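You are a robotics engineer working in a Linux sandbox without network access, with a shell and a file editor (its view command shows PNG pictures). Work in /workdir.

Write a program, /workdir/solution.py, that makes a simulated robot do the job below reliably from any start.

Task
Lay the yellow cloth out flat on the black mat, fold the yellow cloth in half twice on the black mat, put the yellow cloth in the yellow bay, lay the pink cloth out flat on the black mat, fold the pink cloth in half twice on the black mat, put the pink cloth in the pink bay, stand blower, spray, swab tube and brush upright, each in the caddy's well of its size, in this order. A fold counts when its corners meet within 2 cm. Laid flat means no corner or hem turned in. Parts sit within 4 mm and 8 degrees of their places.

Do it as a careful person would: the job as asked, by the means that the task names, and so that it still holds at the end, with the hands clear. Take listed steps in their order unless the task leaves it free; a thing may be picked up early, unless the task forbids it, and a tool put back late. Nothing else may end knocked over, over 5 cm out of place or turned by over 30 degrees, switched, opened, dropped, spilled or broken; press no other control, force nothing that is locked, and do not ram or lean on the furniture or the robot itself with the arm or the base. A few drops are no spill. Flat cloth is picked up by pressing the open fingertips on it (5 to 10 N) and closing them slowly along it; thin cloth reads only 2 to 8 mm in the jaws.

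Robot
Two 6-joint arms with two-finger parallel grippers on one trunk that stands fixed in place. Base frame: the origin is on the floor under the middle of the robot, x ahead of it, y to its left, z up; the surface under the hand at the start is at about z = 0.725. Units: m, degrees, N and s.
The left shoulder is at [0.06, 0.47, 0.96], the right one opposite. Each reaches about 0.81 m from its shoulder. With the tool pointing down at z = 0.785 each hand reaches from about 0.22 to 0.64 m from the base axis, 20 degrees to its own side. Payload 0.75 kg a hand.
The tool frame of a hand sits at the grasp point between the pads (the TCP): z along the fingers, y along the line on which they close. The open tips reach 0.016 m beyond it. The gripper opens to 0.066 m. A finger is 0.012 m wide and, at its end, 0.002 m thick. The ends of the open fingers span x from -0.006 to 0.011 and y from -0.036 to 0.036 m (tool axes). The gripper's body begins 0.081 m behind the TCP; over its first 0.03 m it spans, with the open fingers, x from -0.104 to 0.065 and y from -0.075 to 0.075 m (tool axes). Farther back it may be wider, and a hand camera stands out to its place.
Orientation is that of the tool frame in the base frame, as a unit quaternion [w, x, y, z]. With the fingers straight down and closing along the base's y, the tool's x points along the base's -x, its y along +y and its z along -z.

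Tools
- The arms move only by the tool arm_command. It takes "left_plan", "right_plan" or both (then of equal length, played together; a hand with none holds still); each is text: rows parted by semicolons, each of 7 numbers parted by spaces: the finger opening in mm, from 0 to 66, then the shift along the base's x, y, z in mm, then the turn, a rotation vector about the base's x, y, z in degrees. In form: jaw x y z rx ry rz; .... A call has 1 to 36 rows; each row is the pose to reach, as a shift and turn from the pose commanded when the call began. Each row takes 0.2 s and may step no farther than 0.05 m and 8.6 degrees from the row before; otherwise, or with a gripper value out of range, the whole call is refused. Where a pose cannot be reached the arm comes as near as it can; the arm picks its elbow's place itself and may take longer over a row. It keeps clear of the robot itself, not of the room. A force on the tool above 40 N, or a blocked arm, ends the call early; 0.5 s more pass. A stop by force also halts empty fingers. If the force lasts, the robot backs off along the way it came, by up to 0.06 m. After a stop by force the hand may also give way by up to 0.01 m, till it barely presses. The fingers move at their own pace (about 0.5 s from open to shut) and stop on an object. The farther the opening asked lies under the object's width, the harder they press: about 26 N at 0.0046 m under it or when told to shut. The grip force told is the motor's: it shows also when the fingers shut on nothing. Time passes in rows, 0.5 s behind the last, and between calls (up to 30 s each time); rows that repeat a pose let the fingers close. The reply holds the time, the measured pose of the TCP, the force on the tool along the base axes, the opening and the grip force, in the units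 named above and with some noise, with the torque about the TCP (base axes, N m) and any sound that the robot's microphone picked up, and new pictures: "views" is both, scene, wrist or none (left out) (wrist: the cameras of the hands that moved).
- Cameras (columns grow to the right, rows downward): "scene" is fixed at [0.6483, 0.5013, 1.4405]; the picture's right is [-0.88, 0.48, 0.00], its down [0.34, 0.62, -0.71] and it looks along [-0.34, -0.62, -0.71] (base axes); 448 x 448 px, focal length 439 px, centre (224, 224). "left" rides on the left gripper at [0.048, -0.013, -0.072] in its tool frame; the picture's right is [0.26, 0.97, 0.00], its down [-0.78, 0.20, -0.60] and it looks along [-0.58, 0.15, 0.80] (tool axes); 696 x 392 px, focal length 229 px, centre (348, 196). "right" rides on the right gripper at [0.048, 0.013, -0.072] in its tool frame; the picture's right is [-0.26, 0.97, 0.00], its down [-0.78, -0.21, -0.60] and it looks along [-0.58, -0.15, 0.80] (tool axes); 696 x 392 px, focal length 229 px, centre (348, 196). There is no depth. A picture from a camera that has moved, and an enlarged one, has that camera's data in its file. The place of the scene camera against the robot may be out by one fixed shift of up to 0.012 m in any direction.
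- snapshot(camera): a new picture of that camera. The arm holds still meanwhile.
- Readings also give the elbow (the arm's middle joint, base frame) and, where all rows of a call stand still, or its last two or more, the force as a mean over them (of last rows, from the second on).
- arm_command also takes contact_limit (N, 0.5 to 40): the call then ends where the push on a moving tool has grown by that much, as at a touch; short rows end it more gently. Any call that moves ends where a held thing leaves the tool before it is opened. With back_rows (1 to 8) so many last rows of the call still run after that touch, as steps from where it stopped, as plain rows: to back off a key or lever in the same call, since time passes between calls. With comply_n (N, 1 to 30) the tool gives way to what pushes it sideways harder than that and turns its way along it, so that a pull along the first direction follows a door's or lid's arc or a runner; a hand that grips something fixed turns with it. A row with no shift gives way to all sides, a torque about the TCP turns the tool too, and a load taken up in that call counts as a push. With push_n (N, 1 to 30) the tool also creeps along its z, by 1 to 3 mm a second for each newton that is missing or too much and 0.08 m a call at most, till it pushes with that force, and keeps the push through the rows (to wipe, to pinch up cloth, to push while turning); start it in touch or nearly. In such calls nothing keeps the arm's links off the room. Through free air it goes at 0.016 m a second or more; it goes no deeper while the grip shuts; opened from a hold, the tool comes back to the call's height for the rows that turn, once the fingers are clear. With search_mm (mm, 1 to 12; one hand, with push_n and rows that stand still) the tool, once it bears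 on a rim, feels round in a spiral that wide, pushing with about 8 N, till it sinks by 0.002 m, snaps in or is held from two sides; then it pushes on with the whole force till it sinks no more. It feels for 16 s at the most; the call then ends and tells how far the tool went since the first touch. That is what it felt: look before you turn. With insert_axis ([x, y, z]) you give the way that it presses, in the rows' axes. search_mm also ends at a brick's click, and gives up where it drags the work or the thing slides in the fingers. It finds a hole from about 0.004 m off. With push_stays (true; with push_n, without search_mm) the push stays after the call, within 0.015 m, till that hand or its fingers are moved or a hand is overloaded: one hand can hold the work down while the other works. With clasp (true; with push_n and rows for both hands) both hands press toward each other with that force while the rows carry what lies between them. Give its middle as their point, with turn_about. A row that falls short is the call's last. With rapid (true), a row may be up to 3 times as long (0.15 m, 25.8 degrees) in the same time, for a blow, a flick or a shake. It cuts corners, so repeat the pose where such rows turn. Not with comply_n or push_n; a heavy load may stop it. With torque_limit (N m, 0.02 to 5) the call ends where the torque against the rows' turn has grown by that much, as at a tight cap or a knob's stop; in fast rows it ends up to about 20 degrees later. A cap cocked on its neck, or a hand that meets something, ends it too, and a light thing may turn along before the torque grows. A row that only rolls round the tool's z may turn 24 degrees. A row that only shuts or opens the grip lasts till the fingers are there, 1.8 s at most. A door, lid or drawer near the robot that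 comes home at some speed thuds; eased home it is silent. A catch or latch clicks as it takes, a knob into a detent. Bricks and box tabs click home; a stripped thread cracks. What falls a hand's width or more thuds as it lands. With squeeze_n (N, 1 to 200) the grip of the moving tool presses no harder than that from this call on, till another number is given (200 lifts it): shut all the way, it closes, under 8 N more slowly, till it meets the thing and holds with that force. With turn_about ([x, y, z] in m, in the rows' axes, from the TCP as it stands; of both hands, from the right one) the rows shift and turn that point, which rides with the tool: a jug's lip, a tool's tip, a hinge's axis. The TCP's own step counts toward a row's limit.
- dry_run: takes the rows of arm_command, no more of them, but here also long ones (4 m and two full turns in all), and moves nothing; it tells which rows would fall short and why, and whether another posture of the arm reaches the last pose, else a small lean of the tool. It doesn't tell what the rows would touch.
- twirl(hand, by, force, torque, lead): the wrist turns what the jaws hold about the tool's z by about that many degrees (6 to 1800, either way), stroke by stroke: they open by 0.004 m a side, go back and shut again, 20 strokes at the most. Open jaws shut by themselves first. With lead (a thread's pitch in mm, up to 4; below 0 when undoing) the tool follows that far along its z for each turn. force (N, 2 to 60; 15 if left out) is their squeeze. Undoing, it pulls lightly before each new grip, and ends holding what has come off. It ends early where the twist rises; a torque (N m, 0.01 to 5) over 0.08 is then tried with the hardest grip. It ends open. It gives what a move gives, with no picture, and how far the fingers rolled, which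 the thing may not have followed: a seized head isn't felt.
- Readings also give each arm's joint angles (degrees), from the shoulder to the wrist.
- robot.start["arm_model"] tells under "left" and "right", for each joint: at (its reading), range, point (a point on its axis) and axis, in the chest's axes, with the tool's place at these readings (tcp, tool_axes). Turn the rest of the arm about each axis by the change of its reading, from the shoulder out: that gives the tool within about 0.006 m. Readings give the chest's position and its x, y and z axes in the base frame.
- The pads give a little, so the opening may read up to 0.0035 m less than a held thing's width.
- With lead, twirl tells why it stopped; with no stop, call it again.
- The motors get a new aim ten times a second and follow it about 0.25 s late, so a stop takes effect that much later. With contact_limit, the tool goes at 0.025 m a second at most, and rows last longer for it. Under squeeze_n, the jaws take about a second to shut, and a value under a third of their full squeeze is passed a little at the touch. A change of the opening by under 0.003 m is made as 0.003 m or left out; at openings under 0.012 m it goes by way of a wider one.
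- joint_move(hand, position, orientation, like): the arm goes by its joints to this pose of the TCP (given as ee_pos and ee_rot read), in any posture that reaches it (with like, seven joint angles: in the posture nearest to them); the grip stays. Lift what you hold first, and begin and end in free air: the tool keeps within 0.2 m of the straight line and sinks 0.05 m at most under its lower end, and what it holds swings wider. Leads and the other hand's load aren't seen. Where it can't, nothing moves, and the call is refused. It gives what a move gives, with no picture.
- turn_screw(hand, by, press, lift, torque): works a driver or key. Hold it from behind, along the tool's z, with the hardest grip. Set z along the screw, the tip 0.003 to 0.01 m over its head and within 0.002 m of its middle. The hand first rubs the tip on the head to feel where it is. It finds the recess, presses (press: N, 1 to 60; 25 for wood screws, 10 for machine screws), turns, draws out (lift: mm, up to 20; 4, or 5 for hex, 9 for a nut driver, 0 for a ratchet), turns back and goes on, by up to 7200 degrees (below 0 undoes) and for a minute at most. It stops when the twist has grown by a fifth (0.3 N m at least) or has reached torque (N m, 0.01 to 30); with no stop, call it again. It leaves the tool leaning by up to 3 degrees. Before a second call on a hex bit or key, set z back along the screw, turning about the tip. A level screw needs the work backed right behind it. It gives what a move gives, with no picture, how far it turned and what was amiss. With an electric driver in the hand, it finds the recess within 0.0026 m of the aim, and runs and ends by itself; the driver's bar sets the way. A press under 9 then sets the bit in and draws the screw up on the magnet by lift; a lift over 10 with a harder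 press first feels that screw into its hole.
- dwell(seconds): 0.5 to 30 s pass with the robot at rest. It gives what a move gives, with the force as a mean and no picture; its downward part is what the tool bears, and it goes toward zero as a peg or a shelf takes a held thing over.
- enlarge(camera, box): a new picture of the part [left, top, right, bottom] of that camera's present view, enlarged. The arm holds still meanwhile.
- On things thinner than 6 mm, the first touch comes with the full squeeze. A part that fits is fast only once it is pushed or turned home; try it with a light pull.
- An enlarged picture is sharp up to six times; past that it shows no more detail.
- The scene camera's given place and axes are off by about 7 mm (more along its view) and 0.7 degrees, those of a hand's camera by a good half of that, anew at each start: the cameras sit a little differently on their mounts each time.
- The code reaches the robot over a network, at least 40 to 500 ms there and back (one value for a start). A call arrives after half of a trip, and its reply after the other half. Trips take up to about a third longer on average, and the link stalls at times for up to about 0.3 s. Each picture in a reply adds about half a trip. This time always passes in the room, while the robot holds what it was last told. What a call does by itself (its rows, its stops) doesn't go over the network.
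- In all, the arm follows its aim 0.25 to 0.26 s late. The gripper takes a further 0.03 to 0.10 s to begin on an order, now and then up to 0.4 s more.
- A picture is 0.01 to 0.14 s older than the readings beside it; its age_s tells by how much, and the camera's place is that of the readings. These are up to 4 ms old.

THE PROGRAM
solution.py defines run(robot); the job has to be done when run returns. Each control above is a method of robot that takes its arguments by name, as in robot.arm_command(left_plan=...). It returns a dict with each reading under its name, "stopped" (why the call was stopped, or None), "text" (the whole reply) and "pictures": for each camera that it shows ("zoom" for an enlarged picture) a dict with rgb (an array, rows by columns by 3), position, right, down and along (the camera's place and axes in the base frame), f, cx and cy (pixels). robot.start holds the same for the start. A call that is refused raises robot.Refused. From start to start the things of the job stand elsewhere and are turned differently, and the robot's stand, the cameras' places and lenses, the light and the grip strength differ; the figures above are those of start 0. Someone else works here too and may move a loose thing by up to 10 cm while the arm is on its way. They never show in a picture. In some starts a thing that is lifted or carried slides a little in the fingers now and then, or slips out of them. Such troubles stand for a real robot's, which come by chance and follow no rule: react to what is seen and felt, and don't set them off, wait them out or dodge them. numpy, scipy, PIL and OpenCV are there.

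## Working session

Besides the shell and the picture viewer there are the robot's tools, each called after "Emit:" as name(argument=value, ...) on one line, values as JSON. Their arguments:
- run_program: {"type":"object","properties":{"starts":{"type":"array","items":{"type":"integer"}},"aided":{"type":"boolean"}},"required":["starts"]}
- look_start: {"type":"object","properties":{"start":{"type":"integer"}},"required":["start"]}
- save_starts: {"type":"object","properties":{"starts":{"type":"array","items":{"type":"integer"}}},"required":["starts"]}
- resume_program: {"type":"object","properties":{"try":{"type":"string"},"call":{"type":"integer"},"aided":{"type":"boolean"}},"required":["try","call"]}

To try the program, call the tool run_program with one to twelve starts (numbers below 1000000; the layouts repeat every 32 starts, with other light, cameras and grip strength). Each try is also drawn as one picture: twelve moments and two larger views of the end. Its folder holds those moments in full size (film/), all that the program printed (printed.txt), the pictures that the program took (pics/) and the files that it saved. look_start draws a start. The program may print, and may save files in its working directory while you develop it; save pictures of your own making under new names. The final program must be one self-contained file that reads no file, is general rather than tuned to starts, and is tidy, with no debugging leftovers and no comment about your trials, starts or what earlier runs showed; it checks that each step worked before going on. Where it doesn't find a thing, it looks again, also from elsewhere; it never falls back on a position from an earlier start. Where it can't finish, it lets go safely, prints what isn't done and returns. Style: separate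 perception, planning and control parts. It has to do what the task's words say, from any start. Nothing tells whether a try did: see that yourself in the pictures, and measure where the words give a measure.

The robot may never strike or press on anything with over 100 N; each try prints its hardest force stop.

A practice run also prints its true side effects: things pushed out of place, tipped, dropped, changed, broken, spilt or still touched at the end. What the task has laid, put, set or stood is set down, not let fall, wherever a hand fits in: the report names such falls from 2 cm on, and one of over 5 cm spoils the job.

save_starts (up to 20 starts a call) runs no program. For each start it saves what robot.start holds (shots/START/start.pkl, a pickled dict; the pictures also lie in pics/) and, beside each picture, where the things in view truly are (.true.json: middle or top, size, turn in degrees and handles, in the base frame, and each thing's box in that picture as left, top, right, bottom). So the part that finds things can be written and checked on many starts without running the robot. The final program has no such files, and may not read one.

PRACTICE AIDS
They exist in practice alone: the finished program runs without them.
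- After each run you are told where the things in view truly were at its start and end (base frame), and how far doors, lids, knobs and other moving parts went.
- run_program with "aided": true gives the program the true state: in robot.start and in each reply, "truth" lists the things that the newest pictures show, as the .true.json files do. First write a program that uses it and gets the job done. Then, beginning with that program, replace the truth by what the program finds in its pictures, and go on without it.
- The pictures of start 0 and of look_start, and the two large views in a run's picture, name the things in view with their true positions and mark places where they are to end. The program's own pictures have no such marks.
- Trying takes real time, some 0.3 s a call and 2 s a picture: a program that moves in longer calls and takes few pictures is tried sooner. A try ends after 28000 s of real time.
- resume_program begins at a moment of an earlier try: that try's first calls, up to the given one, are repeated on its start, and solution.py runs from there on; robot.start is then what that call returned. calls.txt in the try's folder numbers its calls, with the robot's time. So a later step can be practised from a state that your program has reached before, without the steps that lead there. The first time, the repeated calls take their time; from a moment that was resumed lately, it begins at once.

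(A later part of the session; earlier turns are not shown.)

```bash
cd /workdir && cat src/c_planning2.py
```

```text
# --------------------------------------------------------------------------------------
# Planning: taking hold of cloth
# --------------------------------------------------------------------------------------
SIDES = {"left": 1, "right": -1}


def tilted(pose, toward, degrees):
    """The pose with its fingertips kept in place and pointing more toward a direction."""
    return tip_pose(pose.tip, turn(-np.radians(degrees) * at_height(left_of(toward), 0.0)) @ pose.R)


def leaning_into_reach(arm, pose):
    """The pose with its fingertips kept in place, leaning outward as far as it takes."""
    for lean in range(0, 70, 2):
        leaning = tilted(pose, direction(radial(arm, pose.tip)), lean)
        if arm.inverse(leaning)[1] > 0.016:
            break
    return leaning


def rolled(arm, pose, toward, degrees):
    """The pose tilted by up to so many degrees, as far as the wrist stays well bent."""
    for tilt in np.linspace(0, degrees, 9)[1:] if degrees else ():
        if arm.inverse(tilted(pose, toward, tilt))[0][4] < np.radians(15):
            return tilted(pose, toward, tilt - degrees / 8)
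    return tilted(pose, toward, degrees)


def can_follow(arm, poses):
    """Whether the arm reaches all the poses, one after the other without unwinding a joint."""
    angles = np.array([arm.inverse(pose)[0] for pose in poses])
    return all(arm.reaches(pose, 0.008) for pose in poses) and np.abs(np.diff(angles, axis=0)).max() < np.radians(100)


def between(start, end, count):
    """So many even steps from one list of numbers to another, without the start."""
    return list(np.linspace(np.asarray(start, float), np.asarray(end, float), count + 1)[1:])


@dataclass
class Grasp:
    """The open fingertips press on at `pose`; the tool goes by `drift` while they shut."""

    pose: Pose
    yaw: float
    opening: float
    drift: np.ndarray
    force: float
    cost: float

    @property
    def shut(self):
        return self.pose.shifted(self.drift)

    @property
    def fingertips(self):
        return self.pose.tip[:2] + np.outer([-1, 1], self.pose.R[:2, 1]) * self.opening / 2000


def grasps_at(arm, tip, closing, opening, tilt, drift, force, cost=0.0):
    """The ways to set both fingertips down round `tip`, closing along a direction."""
    found = []
    for yaw in heading(closing) + np.array([90, -90]):
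        twist = abs(wrap(yaw - radial(arm, tip)))
        poses = ((lean, tilted(tip_pose(tip, tool_axes(yaw, lean if twist < 100 else -0.7 * lean)), closing, tilt))
                 for lean in range(0, 41, 4))
        poses = ((lean, pose) for lean, pose in poses if arm.reaches(pose) and arm.reaches(pose.shifted(drift + 0.04 * UP)))
        found += [Grasp(pose, yaw, opening, drift, force, cost + (lean / 40) ** 2 + (twist / 150) ** 2)
                  for lean, pose in itertools.islice(poses, 0, 7, 3)]
    return sorted(found, key=lambda grasp: grasp.cost)


def scoops(arm, edge, inward, opening=36.0, tilt=8.0, cost=0.0):
    """Grasps of all the layers at an edge: the outer fingertip comes down beside it and
    pushes it up against the inner one, which stays where it presses."""
    drift = opening / 2000 * at_height(inward, -np.sin(np.radians(tilt)))
    return grasps_at(arm, edge + at_height(-0.008 * inward, 0.0) + drift * [1, 1, -1], inward, opening, tilt, drift, 6.0, cost)


def pinches(arm, middle, closing, opening=40.0, cost=0.0):
    """Grasps of the top layer alone: both fingertips press on it and raise a ridge."""
    return grasps_at(arm, middle, closing, opening, 0.0, np.zeros(3), 8.0, cost)


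@dataclass
class Span:
    """Two hands that hold the ends of a line. A state of it is: x, y and z of its middle,
    its heading from right to left, its length, and the fingers' roll toward its right."""

    arms: dict
    twists: dict

    def poses(self, state):
        x, y, z, bearing, length, roll = state
        along = direction(bearing)
        for pitch in range(0, 41, 6):
            poses = {}
            for hand, side in SIDES.items():
                axes = tool_axes(bearing + self.twists[hand], pitch, heading(-side * along))
                pose = tip_pose(np.array([x, y, z]) + at_height(side * length / 2 * along, 0.0), axes)
                poses[hand] = leaning_into_reach(self.arms[hand], rolled(self.arms[hand], pose, -left_of(along), roll))
            if hands_gap(*poses.values()) > 0.015:
                break
        return poses

    def paths(self, states):
        poses = [self.poses(state) for state in states]
        return {hand: [pair[hand] for pair in poses] for hand in HANDS}

    def can_follow(self, grasps, states):
        paths = self.paths(states)
        return (all(can_follow(self.arms[hand], [grasps[hand].shut] + paths[hand]) for hand in HANDS)
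                and all(hands_gap(*pair) > 0.005 for pair in zip(*paths.values())))


def span_state(poses):
    """The state of the line between the fingertips at these poses."""
    across = (poses["left"].tip - poses["right"].tip)[:2]
    return np.array([*(poses["left"].tip + poses["right"].tip) / 2, 90 + wrap(heading(across) - 90), norm(across), 0.0])


def grasp_pairs(options):
    """Pairs of grasps that keep the hands clear of each other, the handiest first."""
    for pair in sorted(itertools.product(options["left"], options["right"]), key=lambda pair: pair[0].cost + pair[1].cost):
        if all(hands_gap(*(grasp.pose.shifted(share * grasp.drift) for grasp in pair)) > 0.01 for share in (0, 1)):
            yield dict(zip(HANDS, pair))


# --------------------------------------------------------------------------------------
# Planning: opening a crumpled cloth
# --------------------------------------------------------------------------------------
@dataclass
class Table:
    """What the cloth's plans need to know of the place of work."""

    arms: dict
    mat: Pose
    caddy: Pose
    other_cloth: np.ndarray

    def surface(self, place):
        on_mat = np.all(np.abs(self.mat.inverse().apply(at_height(place, 0.0))[:2]) < MAT_SIZE / 2)
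        return at_height(place, MAT_Z if on_mat else TABLE_Z)

    def is_clear(self, grasp):
        """Whether the fingertips keep off the caddy and the other cloth."""
        for tip in grasp.fingertips:
            if over_caddy(self.caddy, tip, 0.015) or (np.linalg.norm(self.other_cloth - tip, axis=1) < 0.012).any():
                return False
        return True

    def on_mat(self, x, y):
        """A place given from the mat's middle along its sides."""
        return self.mat.apply([x, y, 0.0])[:2]

    @property
    def lane(self):
        """The y of the free lane, between both arms, in which a cloth is opened."""
        ahead = self.other_cloth[self.other_cloth[:, 1] > self.mat.p[1], 1]
        return float(np.clip(ahead.min(initial=1.0) - 0.17, self.mat.p[1] + 0.04, 0.0))


@dataclass
class Handle:
    """A place on a cloth's rim by which it may be taken."""

    point: np.ndarray
    inward: np.ndarray
    merit: float
    corner: Corner = None


@dataclass
class History:
    """What the last moves tell of a cloth: which way it trailed, where true corners were let
    go, whether it may lie double, and where a grasp came up empty."""

    trail: np.ndarray = None
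    released: list = field(default_factory=list)
    doubled: bool = False
    missed: list = field(default_factory=list)


def find_handles(shape, history):
    """The corners of the silhouette, by how likely each is a corner of the cloth, and plain
    places on its outer rim between them. What hung lowest, and so trailed, is a corner."""
    handles = []
    for corner in shape.corners:
        merit = 0.7 * np.exp(-((corner.angle - 90) / 25) ** 2 - (corner.crookedness / 0.003) ** 2) + 0.1
        if history.trail is not None:
            merit += 0.8 * np.exp((corner.point @ history.trail - shape.extent(history.trail)[1]) / 0.05)
        merit += 0.5 * any(norm(corner.point - place) < 0.04 for place in history.released)
        square = corner.crookedness < 0.003
        handles.append(Handle(corner.point, corner.inward if square else shape.inward(corner.index), merit, corner))
    hull = cv2.convexHull((1000 * shape.rim).astype(np.float32))
    for index in range(0, len(shape.rim), 25):
        point = shape.rim[index]
        if cv2.pointPolygonTest(hull, tuple(1000 * point), True) < 5 and all(norm(point - h.point) > 0.02 for h in handles):
            handles.append(Handle(point, shape.inward(index), 0.0))
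    for handle in handles:
        handle.merit -= 0.3 * sum(norm(handle.point - place) < 0.03 for place in history.missed)
    return handles


def handle_grasps(table, hand, shape, handle, history):
    """Grasps close to a handle, from any side."""
    top_only = history.doubled != (sum(norm(handle.point - place) < 0.03 for place in history.missed) % 2 == 1)
    target, found = handle.point + (0.032 if top_only else 0.02) * handle.inward, []
    for swing in (0, -45, 45, -75, 75):
        closing = direction(heading(handle.inward) + swing)
        first, last = shape.section(target, closing, 0.07)
        if top_only and last - first > 0.05 and first > -0.045:
            found += pinches(table.arms[hand], table.surface(target + (first + 0.025) * closing), closing, 36.0)
        elif not top_only and -0.035 < first < 0:
            found += scoops(table.arms[hand], table.surface(target + first * closing), closing, cost=(swing / 150) ** 2)
    return [grasp for grasp in found if table.is_clear(grasp)]


def hem_direction(handle, other):
    """The direction of the straight hem that leads from a square corner toward another, or None."""
    corner = handle.corner
    if corner is None or abs(corner.angle - 90) > 22 or corner.crookedness > 0.002:
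        return None
    hem = max((corner.ahead, corner.behind), key=lambda way: way @ (other.point - handle.point))
    return hem if hem @ unit(other.point - handle.point) > 0.85 else None


@dataclass
class Spread:
    """A plan to take a cloth by two places, draw it taut and lay it out."""

    handles: dict
    grasps: dict
    span: Span
    by_hem: bool


def hanging_state(table, length):
    return np.array([0.36, table.lane, MAT_Z + 0.28, 90.0, length, 0.0])


def outward_lay(table, length):
    """Trails the cloth out away from the robot, which leaves its lowest corners handy."""
    start = np.array([max(table.on_mat(-0.165, 0)[0], 0.27), table.lane, MAT_Z + 0.28, 90.0, length, 0.0])
    return [start] + between(start, [start[0] + 0.335, table.lane, MAT_Z + 0.022, 90.0, length, 0.0], 6)


def mat_lay(table, length):
    """Trails a cloth that hangs from one hem in toward the robot, square on the mat."""
    bearing = heading(table.mat.R[:, 1])
    start = np.array([*table.on_mat(0.165, 0.03), MAT_Z + 0.245, bearing, length, 0.0])
    return [start] + between(start, [*table.on_mat(-0.105, 0.015), MAT_Z + 0.016, bearing, length, 25.0], 6)


def hem_spread(table, handles):
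    """A spread by the two ends of one hem, or None."""
    hems = {hand: hem_direction(handles[hand], handles[other]) for hand, other in zip(HANDS, HANDS[::-1])}
    if any(hem is None for hem in hems.values()):
        return None
    options = {}
    for hand, hem in hems.items():
        inward = left_of(hem) * np.sign(left_of(hem) @ handles[hand].inward)
        options[hand] = scoops(table.arms[hand], table.surface(handles[hand].point + 0.017 * hem), inward)
    for grasps in itertools.islice(grasp_pairs({h: [g for g in options[h] if table.is_clear(g)] for h in HANDS}), 4):
        span = Span(table.arms, {hand: grasps[hand].yaw - heading(-side * hems[hand]) for hand, side in SIDES.items()})
        state = span_state({hand: grasp.shut for hand, grasp in grasps.items()})
        rise = between(state, hanging_state(table, state[4]), 3)
        if all(span.can_follow(grasps, rise + lay(table, 0.215)) for lay in (outward_lay, mat_lay)):
            return Spread(handles, grasps, span, True)
    return None


def rough_spread(table, shape, handles, history):
    options = {hand: handle_grasps(table, hand, shape, handles[hand], history) for hand in HANDS}
    for grasps in itertools.islice(grasp_pairs(options), 4):
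        state = span_state({hand: grasp.shut for hand, grasp in grasps.items()})
        span = Span(table.arms, {hand: grasp.yaw - state[3] for hand, grasp in grasps.items()})
        if span.can_follow(grasps, between(state, hanging_state(table, state[4]), 3) + outward_lay(table, state[4])):
            return Spread(handles, grasps, span, False)
    return None


def pair_merit(shape, one, other):
    """Best are two likely corners a side's length apart, with all the cloth on one side of them."""
    length = norm(one.point - other.point)
    offsets = (shape.rim - one.point) @ left_of(unit(other.point - one.point))
    beyond = min(offsets.max(), -offsets.min())
    return one.merit + other.merit - 8 * max(0.0, 0.23 - length) - 20 * max(0.0, length - 0.275) - 12 * beyond


def plan_spread(table, shape, history):
    """The most promising spread that the arms can do, or None."""
    pairs = [(pair_merit(shape, *pair), pair) for pair in itertools.combinations(find_handles(shape, history), 2)
             if norm(pair[0].point - pair[1].point) > 0.15]
    for merit, pair in sorted(pairs, key=lambda entry: -entry[0])[:12]:
        if merit < 0.6:
            break
        pair = sorted(pair, key=lambda handle: -handle.point[1])
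        for order in [pair, pair[::-1]][:1 + (abs(unit(pair[0].point - pair[1].point)[1]) < 0.5)]:
            handles = dict(zip(HANDS, order))
            plan = (not history.doubled and hem_spread(table, handles)) or rough_spread(table, shape, handles, history)
            if plan:
                dbg("spread merit %.2f" % merit, [round(h.merit, 2) for h in order], "hem", plan.by_hem)  #dbg
                return plan
    return None


@dataclass
class Drag:
    """A plan to hang a cloth from one hand and trail it out across the lane."""

    hand: str
    handle: Handle
    grasp: Grasp
    rise: list
    lay: list


def drag_by(table, hand, handle, grasp):
    arm, side = table.arms[hand], SIDES[hand]
    start = np.array([max(table.on_mat(-0.13, 0)[0], 0.30), table.lane - side * 0.21, MAT_Z + 0.35])
    end = np.array([start[0] + 0.14, table.lane + side * 0.18, MAT_Z + 0.022])
    first = radial(arm, grasp.shut.tip) + wrap(grasp.yaw - radial(arm, grasp.shut.tip))
    outward = radial(arm, (start + end) / 2)
    untwisted = wrap(first + heading(start - end) - heading(handle.inward) - outward)
    top = at_height(0.6 * grasp.shut.tip + 0.4 * start, start[2])
    for limit in (120, 80, 40):
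        yaw = outward + np.clip(untwisted, -limit, limit)
        halfway = [*top, (first + yaw) / 2]
        rise, lay = ([leaning_into_reach(arm, tip_pose(way[:3], tool_axes(way[3]))) for way in ways] for ways in (
            between([*grasp.shut.tip, first], halfway, 3) + between(halfway, [*start, yaw], 3),
            between([*start, yaw], [*end, yaw], 6)))
        if can_follow(arm, [grasp.shut] + rise + lay):
            return Drag(hand, handle, grasp, rise, lay)
    return None


def plan_drag(table, shape, history):
    """A drag by the likeliest corner that a hand can get, or None."""
    handles = sorted(find_handles(shape, history), key=lambda handle: -handle.merit - 3 * norm(handle.point - shape.centre))
    for handle in handles:
        options = [(hand, grasp) for hand in HANDS for grasp in handle_grasps(table, hand, shape, handle, history)]
        for hand, grasp in sorted(options, key=lambda option: option[1].cost)[:5]:
            plan = drag_by(table, hand, handle, grasp)
            if plan:
                return plan
    return None


# --------------------------------------------------------------------------------------
# Planning: folding and stowing
# --------------------------------------------------------------------------------------
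def first_fold_states(now, end):
    """From the pinch up, out, and in again low to `end`, the fold's place and heading."""
    length, outward = now[4], -left_of(direction(end[2]))
    up = now + [0, 0, 0.145, 0, 0.008, 0]
    start = np.array([*(end[:2] + 0.15 * outward), MAT_Z + 0.135, end[2], length + 0.008, 0.0])
    return between(now, up, 3) + between(up, start, 3), between(start, [*end[:2], MAT_Z + 0.014, end[2], length, 25.0], 6)


def plan_first_fold(table, sheet, bay):
    """Pinches at the middles of the side hems, and a place for the fold in line with the bay."""
    options = {hand: pinches(table.arms[hand], at_height(sheet.middle_of(side) + 0.021 * sheet.inward(side), MAT_Z),
                             unit(sheet.sides[side])) for hand, side in (("left", 2), ("right", 0))}
    in_line = table.mat.inverse().apply(at_height(bay, 0.0))[0] - 0.055
    for grasps in itertools.islice(grasp_pairs(options), 4):
        now = span_state({hand: grasp.shut for hand, grasp in grasps.items()})
        span = Span(table.arms, {hand: grasp.yaw - now[3] for hand, grasp in grasps.items()})
        for x in np.arange(np.clip(in_line, -0.11, -0.02), -0.12, -0.01):
            end = np.array([*table.on_mat(x, -0.005), heading(table.mat.R[:, 1])])
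            if span.can_follow(grasps, sum(first_fold_states(now, end), [])):
                return grasps, span, end
    return None


def held_pose(arm, place, z, yaw, toward, tilt):
    return leaning_into_reach(arm, rolled(arm, tip_pose(at_height(place, z), tool_axes(yaw)), toward, tilt))


def second_fold_paths(arm, grasp, start, end):
    """The arc that turns the held edge over, and the sweep that lays it down."""
    along = unit(end - start)
    arc = [held_pose(arm, start + share * (end - start), MAT_Z + z, grasp.yaw, along, tilt) for share, z, tilt in (
        (0.08, 0.03, 8), (0.25, 0.07, 4), (0.5, 0.1, 0), (0.75, 0.07, 0), (0.92, 0.035, 0), (1.0, 0.018, 0))]
    return arc, [held_pose(arm, end + run * along, MAT_Z + z, grasp.yaw, along, 0) for run, z in ((0.035, 0.02), (0.043, 0.07))]


def stowing_paths(arm, grasp, start, bay, caddy):
    """The way of the held fold: over to the bay's line, over the wall and down at the bay's far
    side, the hand turning with the way; and the sweep that lays the fold down."""
    back = caddy.R[:2, 1]
    wall, end = bay + 0.09 * back, bay - 0.047 * back
    run, aside = (start - wall) @ back, (start - wall) - (start - wall) @ back * back
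    shares = np.linspace(1, 0, 7)[1:]
    places = [wall + share * run * back + aside * np.sin(share * np.pi / 2) ** 3 for share in shares] + [bay + 0.03 * back, end + 0.008 * back, end]
    heights = [*np.interp(shares, (0, 0.3, 1), (0.052, 0.045, 0.012)), 0.05, 0.044, 0.022]
    trailing = [unit(before - place) for before, place in zip([start] + places, places)]
    twist = wrap(grasp.yaw - heading(grasp.drift))
    way = [held_pose(arm, place, MAT_Z + z, heading(unit(trail + back)) + twist, back, 12) for place, z, trail in zip(places, heights, trailing)]
    return way, [held_pose(arm, end - run * back, MAT_Z + z, heading(back) + twist, back, tilt)
                 for run, z, tilt in ((0.015, 0.026, 8), (0.03, 0.038, 4), (0.03, 0.09, 0))]
```

```bash
cd /workdir && cat src/d_control.py src/e_job.py
```

```text
# --------------------------------------------------------------------------------------
# Control: the arms and the cameras
# --------------------------------------------------------------------------------------
ROW_TIME = 0.2
JOINT_LAG = np.radians([0.12, 0.6, 0.3, 0.0, 0.0, 0.0])
TRIM_LIMIT = np.array([0.025] * 3 + [0.06] * 3)
STIFFNESS = 1400.0


class Unfinished(Exception):
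    """A step of the job cannot be done."""


class Rig:
    """Moves the hands to calibrated poses. It keeps track of the commanded pose, since the
    robot's rows count from there, and trims away what the soft joints lag behind it."""

    def __init__(self, robot):
        self.robot, self.reading = robot, robot.start
        chest = np.array(robot.start["chest position"])
        self.kinematics = {hand: Kinematics(robot.start["arm_model"][hand], chest) for hand in HANDS}
        self.calibration = Calibration(self.kinematics, robot.start)
        self.commanded = {hand: read_pose(self.reading, hand) for hand in HANDS}
        self.aim = {hand: self.pose(hand) for hand in HANDS}
        self.trim = {hand: np.zeros(6) for hand in HANDS}
        self.leaning = {hand: np.zeros(6) for hand in HANDS}
        self.adrift = set()
        self.samples = {hand: View(robot.start["pictures"][hand], hand, self.calibration, robot.start) for hand in HANDS}
        self.jaw = {hand: min(1000 * self.reading[hand + "_width"], FULL_OPEN) for hand in HANDS}

    def pose(self, hand):
        """Where the tool truly is."""
        return self.calibration.correction(hand, joint_angles(self.reading, hand)) @ read_pose(self.reading, hand)

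    def width(self, hand):
        return self.reading[hand + "_width"]

    def force(self, hand):
        return np.array(self.reading.get(hand + "_mean force", self.reading[hand + "_ft_force"]))

    def joints_for(self, hand, pose):
        return self.kinematics[hand].inverse(self.calibration.as_read(hand, pose))[0]

    def command_for(self, hand, pose):
        """The command that leads the pose by what the joints' friction will hold back."""
        arm, read = self.kinematics[hand], self.calibration.as_read(hand, pose)
        q = arm.inverse(read)[0]
        ahead = arm.forward(q + JOINT_LAG * self.leaning[hand]) @ arm.forward(q).inverse() @ read
        return Pose(ahead.p + self.trim[hand][:3], turn(self.trim[hand][3:]) @ ahead.R)

    def lean_into(self, hand, before, after):
        """Notes which way each joint last moves on the way between two poses."""
        share = max(0.0, 1 - 0.015 / max(norm(after.p - before.p), 0.002 * before.angle_to(after), 1e-6))
        change = self.joints_for(hand, after) - self.joints_for(hand, before.toward(after, share))
        self.leaning[hand] = np.clip(self.leaning[hand] + change / np.radians(0.2), -1, 1)

    def play(self, rows, **options):
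        """Sends rows of (commanded pose, opening) for each hand. Gives why it stopped, if it did."""
        count = len(next(iter(rows.values())))
        for first in range(0, count, 36):
            plans = {}
            for hand, part in rows.items():
                origin = self.commanded[hand]
                numbers = [(jaw, *(1000 * (pose.p - origin.p)), *np.degrees(turn_vector(pose.R @ origin.R.T)))
                           for pose, jaw in part[first:first + 36]]
                plans[hand + "_plan"] = "; ".join(" ".join(f"{v:.3f}" for v in row) for row in numbers)
            self.reading = self.robot.arm_command(**plans, **options)
            short = re.search(r"out of reach\D*(\d+)", self.reading["text"])
            last = first + int(short.group(1)) if short else min(first + 36, count)
            for hand, part in rows.items():
                self.commanded[hand], self.jaw[hand] = part[last - 1]
            if self.reading["stopped"] or short:
                dbg("STOP", self.reading["stopped"], self.reading["text"][:200].split("\ntime")[0])  #dbg
                for hand in rows:
                    self.aim[hand], self.trim[hand] = self.pose(hand), np.zeros(6)
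                    if self.reading["stopped"] or hand + " hand out of reach" in self.reading["text"]:
                        self.commanded[hand] = read_pose(self.reading, hand)
                self.adrift |= set(rows) if short else set()
                return self.reading["stopped"] or "out of reach"
        return None

    def follow(self, paths, speed=0.2, jaws=None, pause=0, **options):
        """Takes the hands together through their lists of poses, at `speed` at the most."""
        paths = {hand: path if isinstance(path, list) else [path] for hand, path in paths.items()}
        jaws = {**self.jaw, **(jaws or {})}
        marks, lengths = {hand: [self.commanded[hand]] for hand in paths}, [0.0]
        for goals in zip(*paths.values()):
            for hand, goal in zip(paths, goals):
                self.lean_into(hand, self.aim[hand], goal)
                self.aim[hand] = goal
            goals = {hand: self.command_for(hand, self.aim[hand]) for hand in paths}
            lengths.append(lengths[-1] + 1e-6 + max(
                max(norm(goal.p - marks[hand][-1].p) / min(speed * ROW_TIME, 0.048), marks[hand][-1].angle_to(goal) / 8.2)
                for hand, goal in goals.items()))
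            for hand, goal in goals.items():
                marks[hand].append(goal)
        count = int(np.ceil(lengths[-1]))
        shares = np.interp(np.linspace(0, lengths[-1], count + 1)[1:], lengths, np.arange(len(lengths)))
        legs = np.minimum(shares.astype(int), len(lengths) - 2)
        rows = {hand: [(poses[leg].toward(poses[leg + 1], share - leg), jaws[hand]) for leg, share in zip(legs, shares)]
                + [(poses[-1], jaws[hand])] * pause for hand, poses in marks.items()}
        return self.play(rows, **options)

    def recover(self, hand):
        """Gives a hand that fell short of a row, or whose wrist has flipped over, a known
        command again, in the posture that the plans assume."""
        if hand not in self.adrift and joint_angles(self.reading, hand)[4] > 0:
            return
        dbg("RECOVER", hand)  #dbg
        self.follow({hand: self.pose(hand).shifted(max(0.0, 0.87 - self.pose(hand).tip[2]) * UP)})
        like = np.insert(np.degrees(self.kinematics[hand].inverse(REST[hand])[0]), 2, 0.0)
        x, y, z, w = Rotation.from_matrix(REST[hand].R).as_quat()
        self.reading = self.robot.joint_move(hand=hand, position=REST[hand].p.tolist(), orientation=[w, x, y, z], like=like.tolist())
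        self.commanded[hand], self.aim[hand], self.trim[hand] = read_pose(self.reading, hand), self.pose(hand), np.zeros(6)
        self.adrift.discard(hand)

    def travel(self, goals, over=0.84, **options):
        """Takes empty hands to their goals: up to the height `over`, across by the joints,
        so that no wrist runs into its end, and down."""
        paths = {}
        for hand, goal in goals.items():
            self.recover(hand)
            start, end = (pose.shifted(max(0.0, over - pose.tip[2]) * UP) for pose in (self.aim[hand], goal))
            paths[hand] = joint_path(self.kinematics[hand], start, end) + [goal]
        return self.follow(paths, speed=0.24, **options)

    def miss(self, hand):
        """Shift and turn from where the tool is to where it was aimed."""
        pose, aim = self.pose(hand), self.aim[hand]
        return np.concatenate([aim.p - pose.p, turn_vector(aim.R @ pose.R.T)])

    def settle(self, hands, within=0.0015, tries=4, axes=(1, 1, 1)):
        """Trims the command till the tools rest at their aims. Gives whether they do."""
        weights = np.array([*axes, 1, 1, 1], float)
        for _ in range(tries):
            off = [hand for hand in hands if norm(self.miss(hand)[:3] * axes) > within
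                   or norm(self.miss(hand)[3:]) > np.radians(1.5)]
            if not off:
                return True
            for hand in off:
                miss = weights * self.miss(hand)
                self.lean_into(hand, self.aim[hand].shifted(-miss[:3]), self.aim[hand])
                self.trim[hand] = np.clip(self.trim[hand] + 0.6 * miss, -TRIM_LIMIT, TRIM_LIMIT)
            if self.follow({hand: self.aim[hand] for hand in off}, pause=1):
                return False
        return all(norm(self.miss(hand)[:3] * axes) <= within for hand in hands)

    def grip(self, jaws, rows=1, **options):
        """Changes the openings evenly over so many rows; the hands hold still."""
        return self.play({hand: [(self.commanded[hand], self.jaw[hand] + (jaw - self.jaw[hand]) * (k + 1) / rows)
                                 for k in range(rows)] for hand, jaw in jaws.items()}, **options)

    def press(self, forces, deepest=0.014):
        """Lowers the hands, which are just over the surface, till each bears on it with its force."""
        sunk = {hand: 0.0 for hand in forces}
        for _ in range(5):
            steps = {hand: np.clip((force - self.force(hand)[2]) / STIFFNESS, -0.004, deepest - sunk[hand])
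                     for hand, force in forces.items()}
            steps = {hand: step for hand, step in steps.items() if abs(step) > 0.001}
            if not steps:
                break
            for hand, step in steps.items():
                sunk[hand] += step
                self.aim[hand] = self.aim[hand].shifted(-step * UP)
            self.play({hand: [(self.commanded[hand].shifted(-step * UP), self.jaw[hand])] * 3 for hand, step in steps.items()})

    def shift(self, shifts, **options):
        return self.follow({hand: self.aim[hand].shifted(shift) for hand, shift in shifts.items()}, **options)

    def rest(self, *hands):
        self.travel({hand: REST[hand] for hand in hands}, over=0.87)

    def approach(self, grasps):
        """Brings the open fingertips just over their places. Gives whether they got there."""
        staging = {hand: grasp.pose.shifted(0.06 * UP) for hand, grasp in grasps.items()}
        if len(grasps) == 2:
            apart = room_to_turn(staging)
            staging = {hand: within_reach(self.kinematics[hand], pose.shifted(apart[hand])) for hand, pose in staging.items()}
        idle = {hand: REST[hand] for hand in HANDS if hand not in grasps}
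        if self.travel({**staging, **idle}, over=0.81, jaws={hand: grasp.opening for hand, grasp in grasps.items()}):
            return False
        if self.follow({hand: [grasp.pose.shifted(height * UP) for height in (0.04, 0.022)] for hand, grasp in grasps.items()},
                       speed=0.1, pause=1):
            return False
        self.settle(grasps, 0.002, 3)
        return True

    def take(self, grasps):
        """Presses the open fingertips on cloth and shuts them slowly. Gives the hands that hold it."""
        if not self.approach(grasps) or self.follow({h: g.pose.shifted(0.002 * UP) for h, g in grasps.items()}, speed=0.05, pause=2):
            return []
        self.press({hand: grasp.force for hand, grasp in grasps.items()})
        state(self, grasps, "pressed")  #dbg
        steps = {hand: [0.8, 0.6, 0.4, 0.0, 0.0] for hand in grasps}
        rows = {hand: [(self.commanded[hand].shifted((1 - share) * grasp.drift), share * grasp.opening) for share in steps[hand]]
                for hand, grasp in grasps.items()}
        if self.play(rows):
            self.grip({hand: 0.0 for hand in grasps})
        else:
            self.aim.update({hand: self.aim[hand].shifted(grasp.drift) for hand, grasp in grasps.items()})
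        dbg("closing error", {h: (mm(self.pose(h).tip - g.shut.tip), mm(g.drift)) for h, g in grasps.items()})  #dbg
        state(self, grasps, "shut")  #dbg
        return self.holding(grasps)

    def holding(self, hands):
        return [hand for hand in hands if self.width(hand) > 0.0003]

    def pursue(self, paths, **options):
        """Follows paths with cloth in the hands, also when it stirs in the fingers."""
        for _ in range(3):
            stop = self.follow(paths, **options)
            if not stop or "left" not in stop.replace("left hand", ""):
                break
            hand, path = next(iter(paths.items()))
            passed = np.argmin([norm(pose.p - self.aim[hand].p) for pose in path])
            paths = {hand: path[min(passed + 1, len(path) - 1):] for hand, path in paths.items()}
        return stop

    def let_go(self, hands, opening=36.0):
        """Opens the hands and takes them up and apart."""
        self.grip({hand: max(opening, self.jaw[hand]) for hand in hands})
        self.withdraw(hands)

    def withdraw(self, hands):
        poses = {hand: self.aim[hand].shifted(0.06 * UP) for hand in hands}
        apart = room_to_turn(poses) if len(poses) == 2 else {hand: np.zeros(3) for hand in hands}
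        self.follow({hand: [within_reach(self.kinematics[hand], pose.shifted(share * apart[hand])) for share in (0, 1)]
                     for hand, pose in poses.items()}, speed=0.15)

    def look(self, camera, box=None):
        """A new view of a camera, or of the part `box` of its picture, enlarged."""
        if box is None:
            picture = self.robot.snapshot(camera=camera)["pictures"][camera]
        else:
            picture = self.robot.enlarge(camera=camera, box=[int(v) for v in box])["pictures"]["zoom"]
        return View(picture, camera, self.calibration, self.reading)

    def survey(self, hand, centre, cover, margin, heights=(0.48, 0.42, 0.36, 0.30)):
        """Looks down on a square of the table, with the other hand out of the way. Gives the
        enlarged view and a plan of the square and a margin round it."""
        steps = np.linspace(-cover, cover, 7)
        points = np.array([at_height(centre + np.array(offset), MAT_Z) for offset in itertools.product(steps, steps)])
        pose = viewing_pose(self.kinematics[hand], self.samples[hand], points, heights)
        self.travel({**REST, hand: pose}, over=0.87, jaws={hand: FULL_OPEN}, pause=2)
        grid = Grid(centre - cover - margin, centre + cover + margin, 0.001)
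        return self.look_at(hand, grid.points(MAT_Z)[::10, ::10].reshape(-1, 3)), grid

    def look_at(self, hand, points):
        """An enlarged view of the part of a hand's picture that shows these points."""
        sample = self.samples[hand]
        pixels = sample.project(points, self.pose(hand) @ self.calibration.camera_in_tool(hand))[0]
        size = np.array(sample.rgb.shape[1::-1])
        low = np.clip(pixels.min(axis=0), 0, size - 40)
        return self.look(hand, [*low, *np.clip(pixels.max(axis=0), low + 40, size)])


# --------------------------------------------------------------------------------------
# The job: finding one's bearings
# --------------------------------------------------------------------------------------
def find_mat_and_caddy(rig):
    """Rough places of both, from as many viewpoints as it takes."""
    found, arm = {}, rig.kinematics["right"]
    for spot in [(0.42, -0.2), (0.35, -0.05), (0.38, -0.4), (0.55, -0.25), (0.3, -0.25)]:
        pose = within_reach(arm, Pose(at_height(spot, 1.06), tool_axes(10)))
        rig.follow({"right": pose}, jaws={"right": 0}, pause=1)
        view = rig.look("right")
        for thing in ("mat", "caddy"):
            contrast, place = search_place(view, thing)
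            dbg(thing, contrast, place)  #dbg
            if contrast > found.get(thing, (0.1,))[0]:
                found[thing] = (contrast, place)
        if len(found) == 2:
            return view, {thing: place for thing, (_, place) in found.items()}
    raise Unfinished("the mat and the caddy were not both found")


def calibrate(rig):
    """Fits both arms' errors and the places of mat and caddy to pictures from many poses."""
    calibration = rig.calibration
    rig.follow({"left": REST["left"]})
    first, places = find_mat_and_caddy(rig)
    calibration.values.update({(thing, "place"): place for thing, place in places.items()})
    views, world = {"right": [first], "left": []}, [("mat", "place"), ("caddy", "place")]
    errors = {hand: [(hand, part) for part in ("joints", "mount", "stand")] for hand in HANDS}
    for hand, share in (("right", 0.35), ("left", -0.15)):
        target = (1 - share) * places["mat"][:2] + share * places["caddy"][:2]
        for pose in calibration_poses(rig.kinematics[hand], target):
            rig.follow({hand: pose}, jaws={hand: 0}, pause=1)
            views[hand].append(rig.look(hand))
        rig.follow({hand: REST[hand]})
        for count, reaches in ((1, (28, 14, 6)), (3, (20, 8)), (6, (14, 5)), (len(views[hand]), (10, 4))):
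            fit_outlines(calibration, views[hand][:count], errors[hand] + world * (hand == "right"), reaches)
    fit_outlines(calibration, views["left"] + views["right"], errors["left"] + errors["right"] + world, (4, 2))
    for hand in HANDS:
        rig.aim[hand] = rig.pose(hand)
        fitting = fit_outlines(calibration, views[hand], errors[hand], (2,))
        dbg(hand, fitting, [np.round(calibration.values[k] * (57.3 if k[1] == "joints" else 1000), 1) for k in errors[hand] + world])  #dbg
        if fitting < 300:
            raise Unfinished(f"the {hand} camera could not be calibrated")
```

```bash
cd /workdir && cat src/e_job2.py && cat dev/dbg.py dev/build.py dev/x22.py
```

```text
# --------------------------------------------------------------------------------------
# The job: one cloth
# --------------------------------------------------------------------------------------
class ClothJob:
    """Lays one cloth flat, folds it twice and puts it in its bay, looking after each move."""

    def __init__(self, rig, colour):
        self.rig, self.colour = rig, colour
        self.table = Table(rig.kinematics, rig.calibration.place("mat"), rig.calibration.place("caddy"), np.zeros((0, 2)))
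        self.bay = self.table.caddy.apply(at_height(BAY_CENTRES[colour], 0.0))[:2]
        self.history, self.expected = History(), None

    def silhouette(self, view, grid, colour):
        return cloth_silhouette(view, colour, grid, barred=over_caddy(self.table.caddy, grid.points(0.0), 0.003))

    def places_to_look(self):
        """Where the cloth should be, then where the scene camera shows it, then all over the table."""
        if self.expected is not None:
            yield self.expected
        self.rig.rest(*HANDS)
        shape = self.silhouette(self.rig.look("scene"), Grid(np.array([0.15, -0.6]), np.array([0.8, 0.55]), 0.002), self.colour)
        if shape:
            yield shape.centre
        yield from (self.table.on_mat(0.0, y) for y in (0.0, 0.25, 0.45))

    def find(self, cover=0.16):
        """The cloth's silhouette, from a viewpoint that shows all of it."""
        for centre in self.places_to_look():
            best = None
            for attempt in range(3):
                hand = "left" if centre[1] > (0.08 if attempt < 2 else -0.05) else "right"
                view, grid = self.rig.survey(hand, centre, cover + 0.02 * attempt, 0.07)
                shape = self.silhouette(view, grid, self.colour)
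                if shape is None:
                    break
                shape.view = view  #dbg
                best = min(best or shape, shape, key=lambda found: found.hidden)
                if shape.hidden < 0.015:
                    break
                dbg("hidden", shape.hidden); draw(shape, view, "hidden")  #dbg
                centre = (shape.rim.min(axis=0) + shape.rim.max(axis=0)) / 2
            if best:
                other = self.silhouette(view, grid, next(colour for colour in BAY_CENTRES if colour != self.colour))
                self.table.other_cloth = other.rim if other else self.table.other_cloth
                self.expected = best.centre
                report(self, best)  #dbg
                return best
        raise Unfinished(f"the {self.colour} cloth was not found")

    def lies_flat(self, quad):
        square = np.all(np.abs(quad.lengths - CLOTH_SIDE) < 0.013) and quad.skew < 0.02
        dbg("quad", mm(quad.lengths), "dent bulge blunt skew margin", mm([quad.dent, quad.bulge, quad.blunt, quad.skew, quad.margin_on(self.table.mat, MAT_SIZE)]))  #dbg
        return square and quad.dent < 0.009 and quad.blunt < 0.012 and quad.margin_on(self.table.mat, MAT_SIZE) > 0

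    def lay_flat(self):
        """Spreads the cloth by ever better corners till it lies flat on the mat."""
        best_area, idle = 0.0, 0
        for _ in range(MOVES):
            shape = self.find()
            if self.lies_flat(Quad(shape)):
                return Quad(shape)
            best_area, idle = (shape.area, 0) if shape.area > best_area + 0.003 else (best_area, idle + 1)
            stuck = idle > 3 and shape.area < 0.8 * CLOTH_SIDE ** 2
            spread = None if stuck else plan_spread(self.table, shape, self.history)
            if spread:
                show(shape, "spread", spread.grasps, spread.handles)  #dbg
                self.spread(spread)
                continue
            drag = plan_drag(self.table, shape, self.history)
            if drag is None:
                raise Unfinished(f"the {self.colour} cloth is out of reach")
            show(shape, "drag", {drag.hand: drag.grasp}, {drag.hand: drag.handle})  #dbg
            self.drag(drag)
            best_area, idle = 0.0, 0
        raise Unfinished(f"the {self.colour} cloth could not be laid flat")

    def take(self, grasps, handles):
        """Takes hold and lifts a little. If a hand is empty, lets go again and notes where."""
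        rig = self.rig
        if len(rig.take(grasps)) == len(grasps):
            rig.shift({hand: 0.025 * UP for hand in grasps}, speed=0.08)
            state(rig, grasps, "lifted")  #dbg
        empty = [hand for hand in grasps if hand not in rig.holding(grasps) or rig.jaw[hand] > 0]
        if empty:
            dbg("MISSED", empty)  #dbg
            self.history.missed += [handles[hand].point for hand in empty]
            rig.let_go(grasps)
        return not empty

    def set_down(self, hands):
        """After a move was cut short: lowers whatever the hands hold on to the table."""
        rig = self.rig
        dbg("SET DOWN")  #dbg
        ends = {hand: rig.pose(hand) for hand in hands}
        aside = at_height(self.table.on_mat(0.0, 0.05) - np.mean([pose.tip[:2] for pose in ends.values()], axis=0), 0.0)
        for height in (max(0.82, *(pose.tip[2] for pose in ends.values())), MAT_Z + 0.035):
            rig.follow({hand: leaning_into_reach(rig.kinematics[hand], tip_pose(at_height(pose.tip + aside, height), pose.R))
                        for hand, pose in ends.items()}, speed=0.12)
        rig.let_go(hands)
        self.history, self.expected = History(), self.table.on_mat(0.0, 0.05)

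    def drag(self, plan):
        rig, hand = self.rig, plan.hand
        if not self.take({hand: plan.grasp}, {hand: plan.handle}):
            return
        if rig.pursue({hand: plan.rise}, pause=2) or rig.pursue({hand: plan.lay}):
            return self.set_down([hand])
        rig.let_go([hand])
        start, end = plan.rise[-1].tip[:2], plan.lay[-1].tip[:2]
        self.history = History(unit(start - end), [end] * int(plan.handle.merit > 0.9))
        self.expected = end + 0.15 * self.history.trail

    def tauten(self, span, now):
        """Draws the hands apart till the cloth between them is taut. Gives its length."""
        rig, now = self.rig, now.copy()
        length = span_state({hand: rig.pose(hand) for hand in HANDS})[4]
        for step in range(10):
            now[4] += 0.022
            stop = rig.follow(span.paths([now]), speed=0.07, pause=1)
            before, length = length, span_state({hand: rig.pose(hand) for hand in HANDS})[4]
            pull = (rig.force("right") - rig.force("left"))[:2] @ direction(now[3])
            dbg("tauten", mm([now[4], length, length - before]), round(pull, 1))  #dbg
            if stop or pull > 16 or step and length - before < 0.01 or length > 0.35:
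                break
        return length

    def spread(self, plan):
        rig, span = self.rig, plan.span
        if not self.take(plan.grasps, plan.handles):
            return
        now = span_state({hand: rig.pose(hand) for hand in HANDS})
        hanging = hanging_state(self.table, now[4])
        if rig.pursue(span.paths(between(now, hanging, 3))):
            return self.set_down(HANDS)
        length = self.tauten(span, hanging) - 0.004
        neat = plan.by_hem and 0.2 < length < 0.24
        start, *lay = (mat_lay if neat else outward_lay)(self.table, length)
        state(rig, HANDS, "taut neat %s" % neat)  #dbg
        if (rig.pursue(span.paths(between([*hanging[:4], length, 0.0], start, 3)), pause=3)
                or rig.pursue(span.paths(lay), speed=0.15, pause=1)):
            return self.set_down(HANDS)
        state(rig, HANDS, "laid")  #dbg
        ends = [rig.pose(hand).tip[:2] for hand in HANDS if plan.handles[hand].merit > 0.9]
        if neat:
            self.sweep_off(span, lay[-1])
        else:
            rig.let_go(HANDS)
        self.history = History(unit(start[:2] - lay[-1][:2]), ends, doubled=length > 0.29)
        self.expected = lay[-1][:2] + 0.115 * self.history.trail

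    def sweep_off(self, span, now):
        """Opens the hands a little and goes on, so that the trailing fingers lay down what was held."""
        onward = np.array([*left_of(direction(now[3])), 0.0, 0.0, 0.0, 0.0])
        self.rig.grip({hand: 18.0 for hand in HANDS})
        self.rig.follow(span.paths([now + 0.03 * onward + [0, 0, 0.002, 0, 0, 0],
                                    now + 0.04 * onward + [0, 0, 0.05, 0, 0.03, -now[5]]]), speed=0.08)
        self.rig.withdraw(HANDS)

    def fold_lengthwise(self, sheet):
        """Lifts the cloth by the middles of its side hems and trails it on to the mat, doubled."""
        rig = self.rig
        plan = plan_first_fold(self.table, sheet, self.bay)
        if plan is None:
            return None
        grasps, span, end = plan
        show(sheet.shape, "fold1", grasps)  #dbg
        if len(rig.take(grasps)) < 2:
            rig.let_go(HANDS)
            return None
        rise, lay = first_fold_states(span_state({hand: rig.pose(hand) for hand in HANDS}), end)
        if rig.pursue(span.paths(rise), speed=0.1, pause=2) or rig.pursue(span.paths(lay), speed=0.1, pause=1):
            self.set_down(HANDS)
            return None
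        state(rig, HANDS, "laid")  #dbg
        self.sweep_off(span, lay[-1])
        self.expected = lay[-1][:2] + [0.055, 0.0]
        strip = Quad(self.find(0.14))
        dbg("strip", mm(strip.lengths), "dent bulge blunt skew margin", mm([strip.dent, strip.bulge, strip.blunt, strip.skew, strip.margin_on(self.table.mat, MAT_SIZE)]))  #dbg
        show(strip.shape, "strip", {}); checkpoint(self, "strip")  #dbg
        return strip

    def fold_across(self, strip):
        """Turns the strip's right half over on to its left half."""
        rig, hand = self.rig, "right"
        arm, along = rig.kinematics[hand], unit(strip.middle_of(2) - strip.middle_of(0))
        grasp = next(iter(scoops(arm, at_height(strip.middle_of(0), MAT_Z), strip.inward(0))), None)
        if grasp is None:
            return None
        if not rig.take({hand: grasp}):
            rig.let_go([hand])
            return None
        arc, sweep = second_fold_paths(arm, grasp, rig.pose(hand).tip[:2], strip.middle_of(2) - 0.018 * along)
        if rig.pursue({hand: arc}, speed=0.1, pause=1):
            self.set_down([hand])
            return None
        rig.settle([hand], 0.003, 2)
        state(rig, [hand], "laid")  #dbg
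        rig.grip({hand: 18.0})
        rig.follow({hand: sweep}, speed=0.08)
        self.expected = strip.centre + 0.06 * along
        packet = Quad(self.find(0.1))
        dbg("packet", mm(packet.lengths), "dent bulge blunt skew margin", mm([packet.dent, packet.bulge, packet.blunt, packet.skew, packet.margin_on(self.table.mat, MAT_SIZE)]))  #dbg
        show(packet.shape, "packet", {}); checkpoint(self, "packet")  #dbg
        return packet

    def stow(self, packet):
        """Draws the folded cloth by its fold, low over the caddy's wall, into its bay."""
        rig, hand = self.rig, "right"
        arm = rig.kinematics[hand]
        grasp = next(iter(scoops(arm, at_height(packet.middle_of(0), MAT_Z), packet.inward(0), 42.0, 12.0)), None)
        if grasp is None or not rig.take({hand: grasp}):
            rig.let_go([hand])
            return False
        way, sweep = stowing_paths(arm, grasp, rig.pose(hand).tip[:2], self.bay, self.table.caddy)
        if rig.pursue({hand: way}, speed=0.08, pause=1):
            self.set_down([hand])
            return False
        rig.settle([hand], 0.003, 2)
        state(rig, [hand], "laid")  #dbg
        rig.grip({hand: 22.0})
        rig.follow({hand: sweep}, speed=0.06)
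        view, grid = rig.survey(hand, self.bay, 0.085, 0.02, (0.3,))
        dimg("bay", grid.sample(view, view.rgb, 0.735)[0]); dsave("bay", (view, grid, dict(_ST["truth"]))); spread_of(self.colour); checkpoint(self, "bay")  #dbg
        return True

    def do(self):
        _ST["cloth"] = self.colour  #dbg
        for _ in range(3):
            sheet = self.lay_flat()
            checkpoint(self, "flat")  #dbg
            strip = self.fold_lengthwise(sheet)
            packet = strip and self.fold_across(strip)
            if packet and self.stow(packet):
                return
        raise Unfinished(f"the {self.colour} cloth could not be folded and put in its bay")
MOVES = 10
import pickle, time, os, traceback
np.set_printoptions(precision=4,suppress=True,linewidth=200)
_ST={'n':0,'log':[],'truth':{},'t':0,'img':0}
def dbg(*a):
    with open('dbg.txt','a') as f: print(f"[{_ST['n']} {_ST['t']:.0f}s]",*a,file=f)
def dimg(name,im):
    _ST['img']+=1
    os.makedirs('d',exist_ok=True); cv2.imwrite(f"d/{_ST['n']:03d}_{name}.png",im[...,::-1] if im.ndim==3 else im)
def dsave(name,obj):
    os.makedirs('d',exist_ok=True); pickle.dump(obj,open(f"d/{_ST['n']:03d}_{name}.pkl",'wb'))
def _truth(r):
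    T=r.get('truth')
    if isinstance(T,dict): T=T.get('things',[])
    for t in T or []: _ST['truth'][t['name']]=t
def truth(n): return _ST['truth'].get(n)
class Tap:
    def __init__(s,robot): s._r=robot; s.start=robot.start; s.Refused=robot.Refused; _truth(robot.start)
    def __getattr__(s,n):
        f=getattr(s._r,n)
        def g(**k):
            t=time.time()
            try: r=f(**k)
            except Exception as e:
                _ST['n']+=1; dbg('REFUSED',n,e); raise
            _ST['n']+=1; _ST['t']=r.get('time',_ST['t']); _truth(r)
            _ST['log'].append((_ST['n'],n,k,{a:b for a,b in r.items() if a!='pictures'},time.time()-t))
            return r
        return g
def checkpoint(obj,name=''):
    """state for resume_program"""
    rig=obj.rig if hasattr(obj,'rig') else obj
    robot=rig.robot; rig.robot=None
    os.makedirs('ck',exist_ok=True); pickle.dump((obj,_ST['n'],_ST['truth']),open(f"ck/{_ST['n']:03d}{name}.pkl",'wb')); rig.robot=robot
class _U(pickle.Unpickler):
    def find_class(s,m,n):
        if n in globals() and isinstance(globals()[n],type) and not m.startswith(('numpy','scipy','builtins')): return globals()[n]
        return super().find_class(m,n)
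def dload(f): return _U(open(f,'rb')).load()
def restore(f,robot):
    obj,_ST['n'],T=dload(f); _ST['truth'].update(T); rig=obj.rig if hasattr(obj,'rig') else obj
    rig.robot=robot
    return obj
def wrap_run(f):
    def run(robot):
        import sys,types
        m=sys.modules.get(Pose.__module__)
        if m is None or getattr(m,'Pose',None) is not Pose:
            m=types.ModuleType(Pose.__module__); m.__dict__.update(globals()); sys.modules[Pose.__module__]=m
        t=time.time()
        try: f(Tap(robot))
        except Exception:
            dbg(traceback.format_exc()); raise
        finally:
            dbg('real time %.0f cpu %.0f'%(time.time()-t,time.process_time())); pickle.dump(_ST['log'],open('log.pkl','wb'))
    return run
def mm(v): return np.round(np.array(v,float)*1000,1).tolist()
def state(rig,hs,name): dbg(name,{h:(np.round(rig.pose(h).tip*1000).astype(int).tolist(),rig.force(h).round(1).tolist(),mm(rig.width(h))) for h in hs})
def true_corners(rig,colour=None):
    t=truth((colour or _ST.get('cloth','yellow'))+' cloth'); m=truth('black mat')
    if not t or not m: return None
    c=np.array(t['own_corners']); x,y,a=rig.calibration.values['mat','place']
    c[:,:2]=(c[:,:2]-m['top'][:2])@about_z(np.degrees(a))[:2,:2].T+[x,y]; return c
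def spread_of(colour):
    t=truth(colour+' cloth')
    if t:
        c=np.array(t['own_corners']); c=c[np.argsort(c[:,2])]; dbg('REL',np.round((c-c[0])[1:]*1000).astype(int).tolist(),'max %.0f'%(1000*max(norm(a-b) for a in c for b in c)),t['centre'],t['top_z'])
def report(job,S):
    t=truth(job.colour+' cloth'); _ST['tc']=true_corners(job.rig,job.colour)
    dbg('see',job.colour,'area %.2f'%(S.area/CLOTH_SIDE**2),*(('open',t['lies_open'],'top',t['top_z']) if t else ()))
    if t and S.area<0.58*CLOTH_SIDE**2:
        c=np.array(t['own_corners']); D=sorted((norm(c[i]-c[j]),i,j) for i in range(4) for j in range(i))
        if D[5][0]<0.06: spread_of(job.colour)
        elif D[1][0]<0.05: dbg('PAIRS',[np.round((c[i]-c[j])*np.sign(c[i][2]-c[j][2])*1000).astype(int).tolist() for _,i,j in D[:2]])
    dsave('see',(S.view,S.grid,dict(_ST['truth'])))
def draw(S,view,name,marks=(),dots=()):
    g=Grid(S.centre-0.2,S.centre+0.2,0.001); im,k=g.sample(view,view.rgb,CLOTH_Z); im[~k]//=3; im=im.copy()
    P=lambda p: tuple(int(round(v)) for v in g.cells(p)[::-1])
    for c in S.corners:
        cv2.putText(im,f'{c.angle:.0f}/{c.crookedness*1000:.1f}',P(c.point-0.016*c.inward+[0.004,-0.025]),0,0.42,(0,200,255),1)
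    if _ST.get('tc') is not None:
        for i,c in enumerate(_ST['tc']): cv2.circle(im,P(c),4,(0,255,0),2)
    for a,b in marks: cv2.line(im,P(a),P(b),(255,0,0),3)
    for p in dots: cv2.circle(im,P(p),3,(255,255,255),-1)
    dimg(name,im)
def show(S,name,grasps,handles=None):
    draw(S,S.view,name,[g.fingertips for g in grasps.values()],[h.point for h in (handles or {}).values()])
    if grasps: dbg(name,{h:'yaw %.0f lean %.0f'%(wrap(g.yaw),np.degrees(np.arccos(-g.pose.R[2,2]))) for h,g in grasps.items()})
def variant():
    m=re.search(r'start(\d+)',os.getcwd()); return int(m.group(1))
def runno(): return int(os.getcwd().split('/')[-1][:3])
"""build.py [exp file]: dev build keeps #dbg lines; 'final' strips them"""
import sys,glob,re
src=''.join(open(f).read() for f in sorted(glob.glob('/workdir/src/*.py')))
mode=sys.argv[1] if len(sys.argv)>1 else 'dev'
if mode=='final':
    out='\n'.join(l for l in src.split('\n') if not l.rstrip().endswith('#dbg'))
    open('/workdir/solution.py','w').write(out)
else:
    out=src+'\n\n'+open('/workdir/dev/dbg.py').read()
    open('/workdir/dev/sol.py','w').write(out)
    if mode=='lib': sys.exit()
    if mode!='dev': out+='\n\n'+open(mode).read()
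    out+='\n\nrun=wrap_run(run)\n'
    open('/workdir/solution.py','w').write(out)
def run(robot):
    rig=Rig(robot); calibrate(rig)
    for colour in ('yellow','pink'):
        try: ClothJob(rig,colour).do()
        except Unfinished as e: dbg('UNFINISHED',e); break
```

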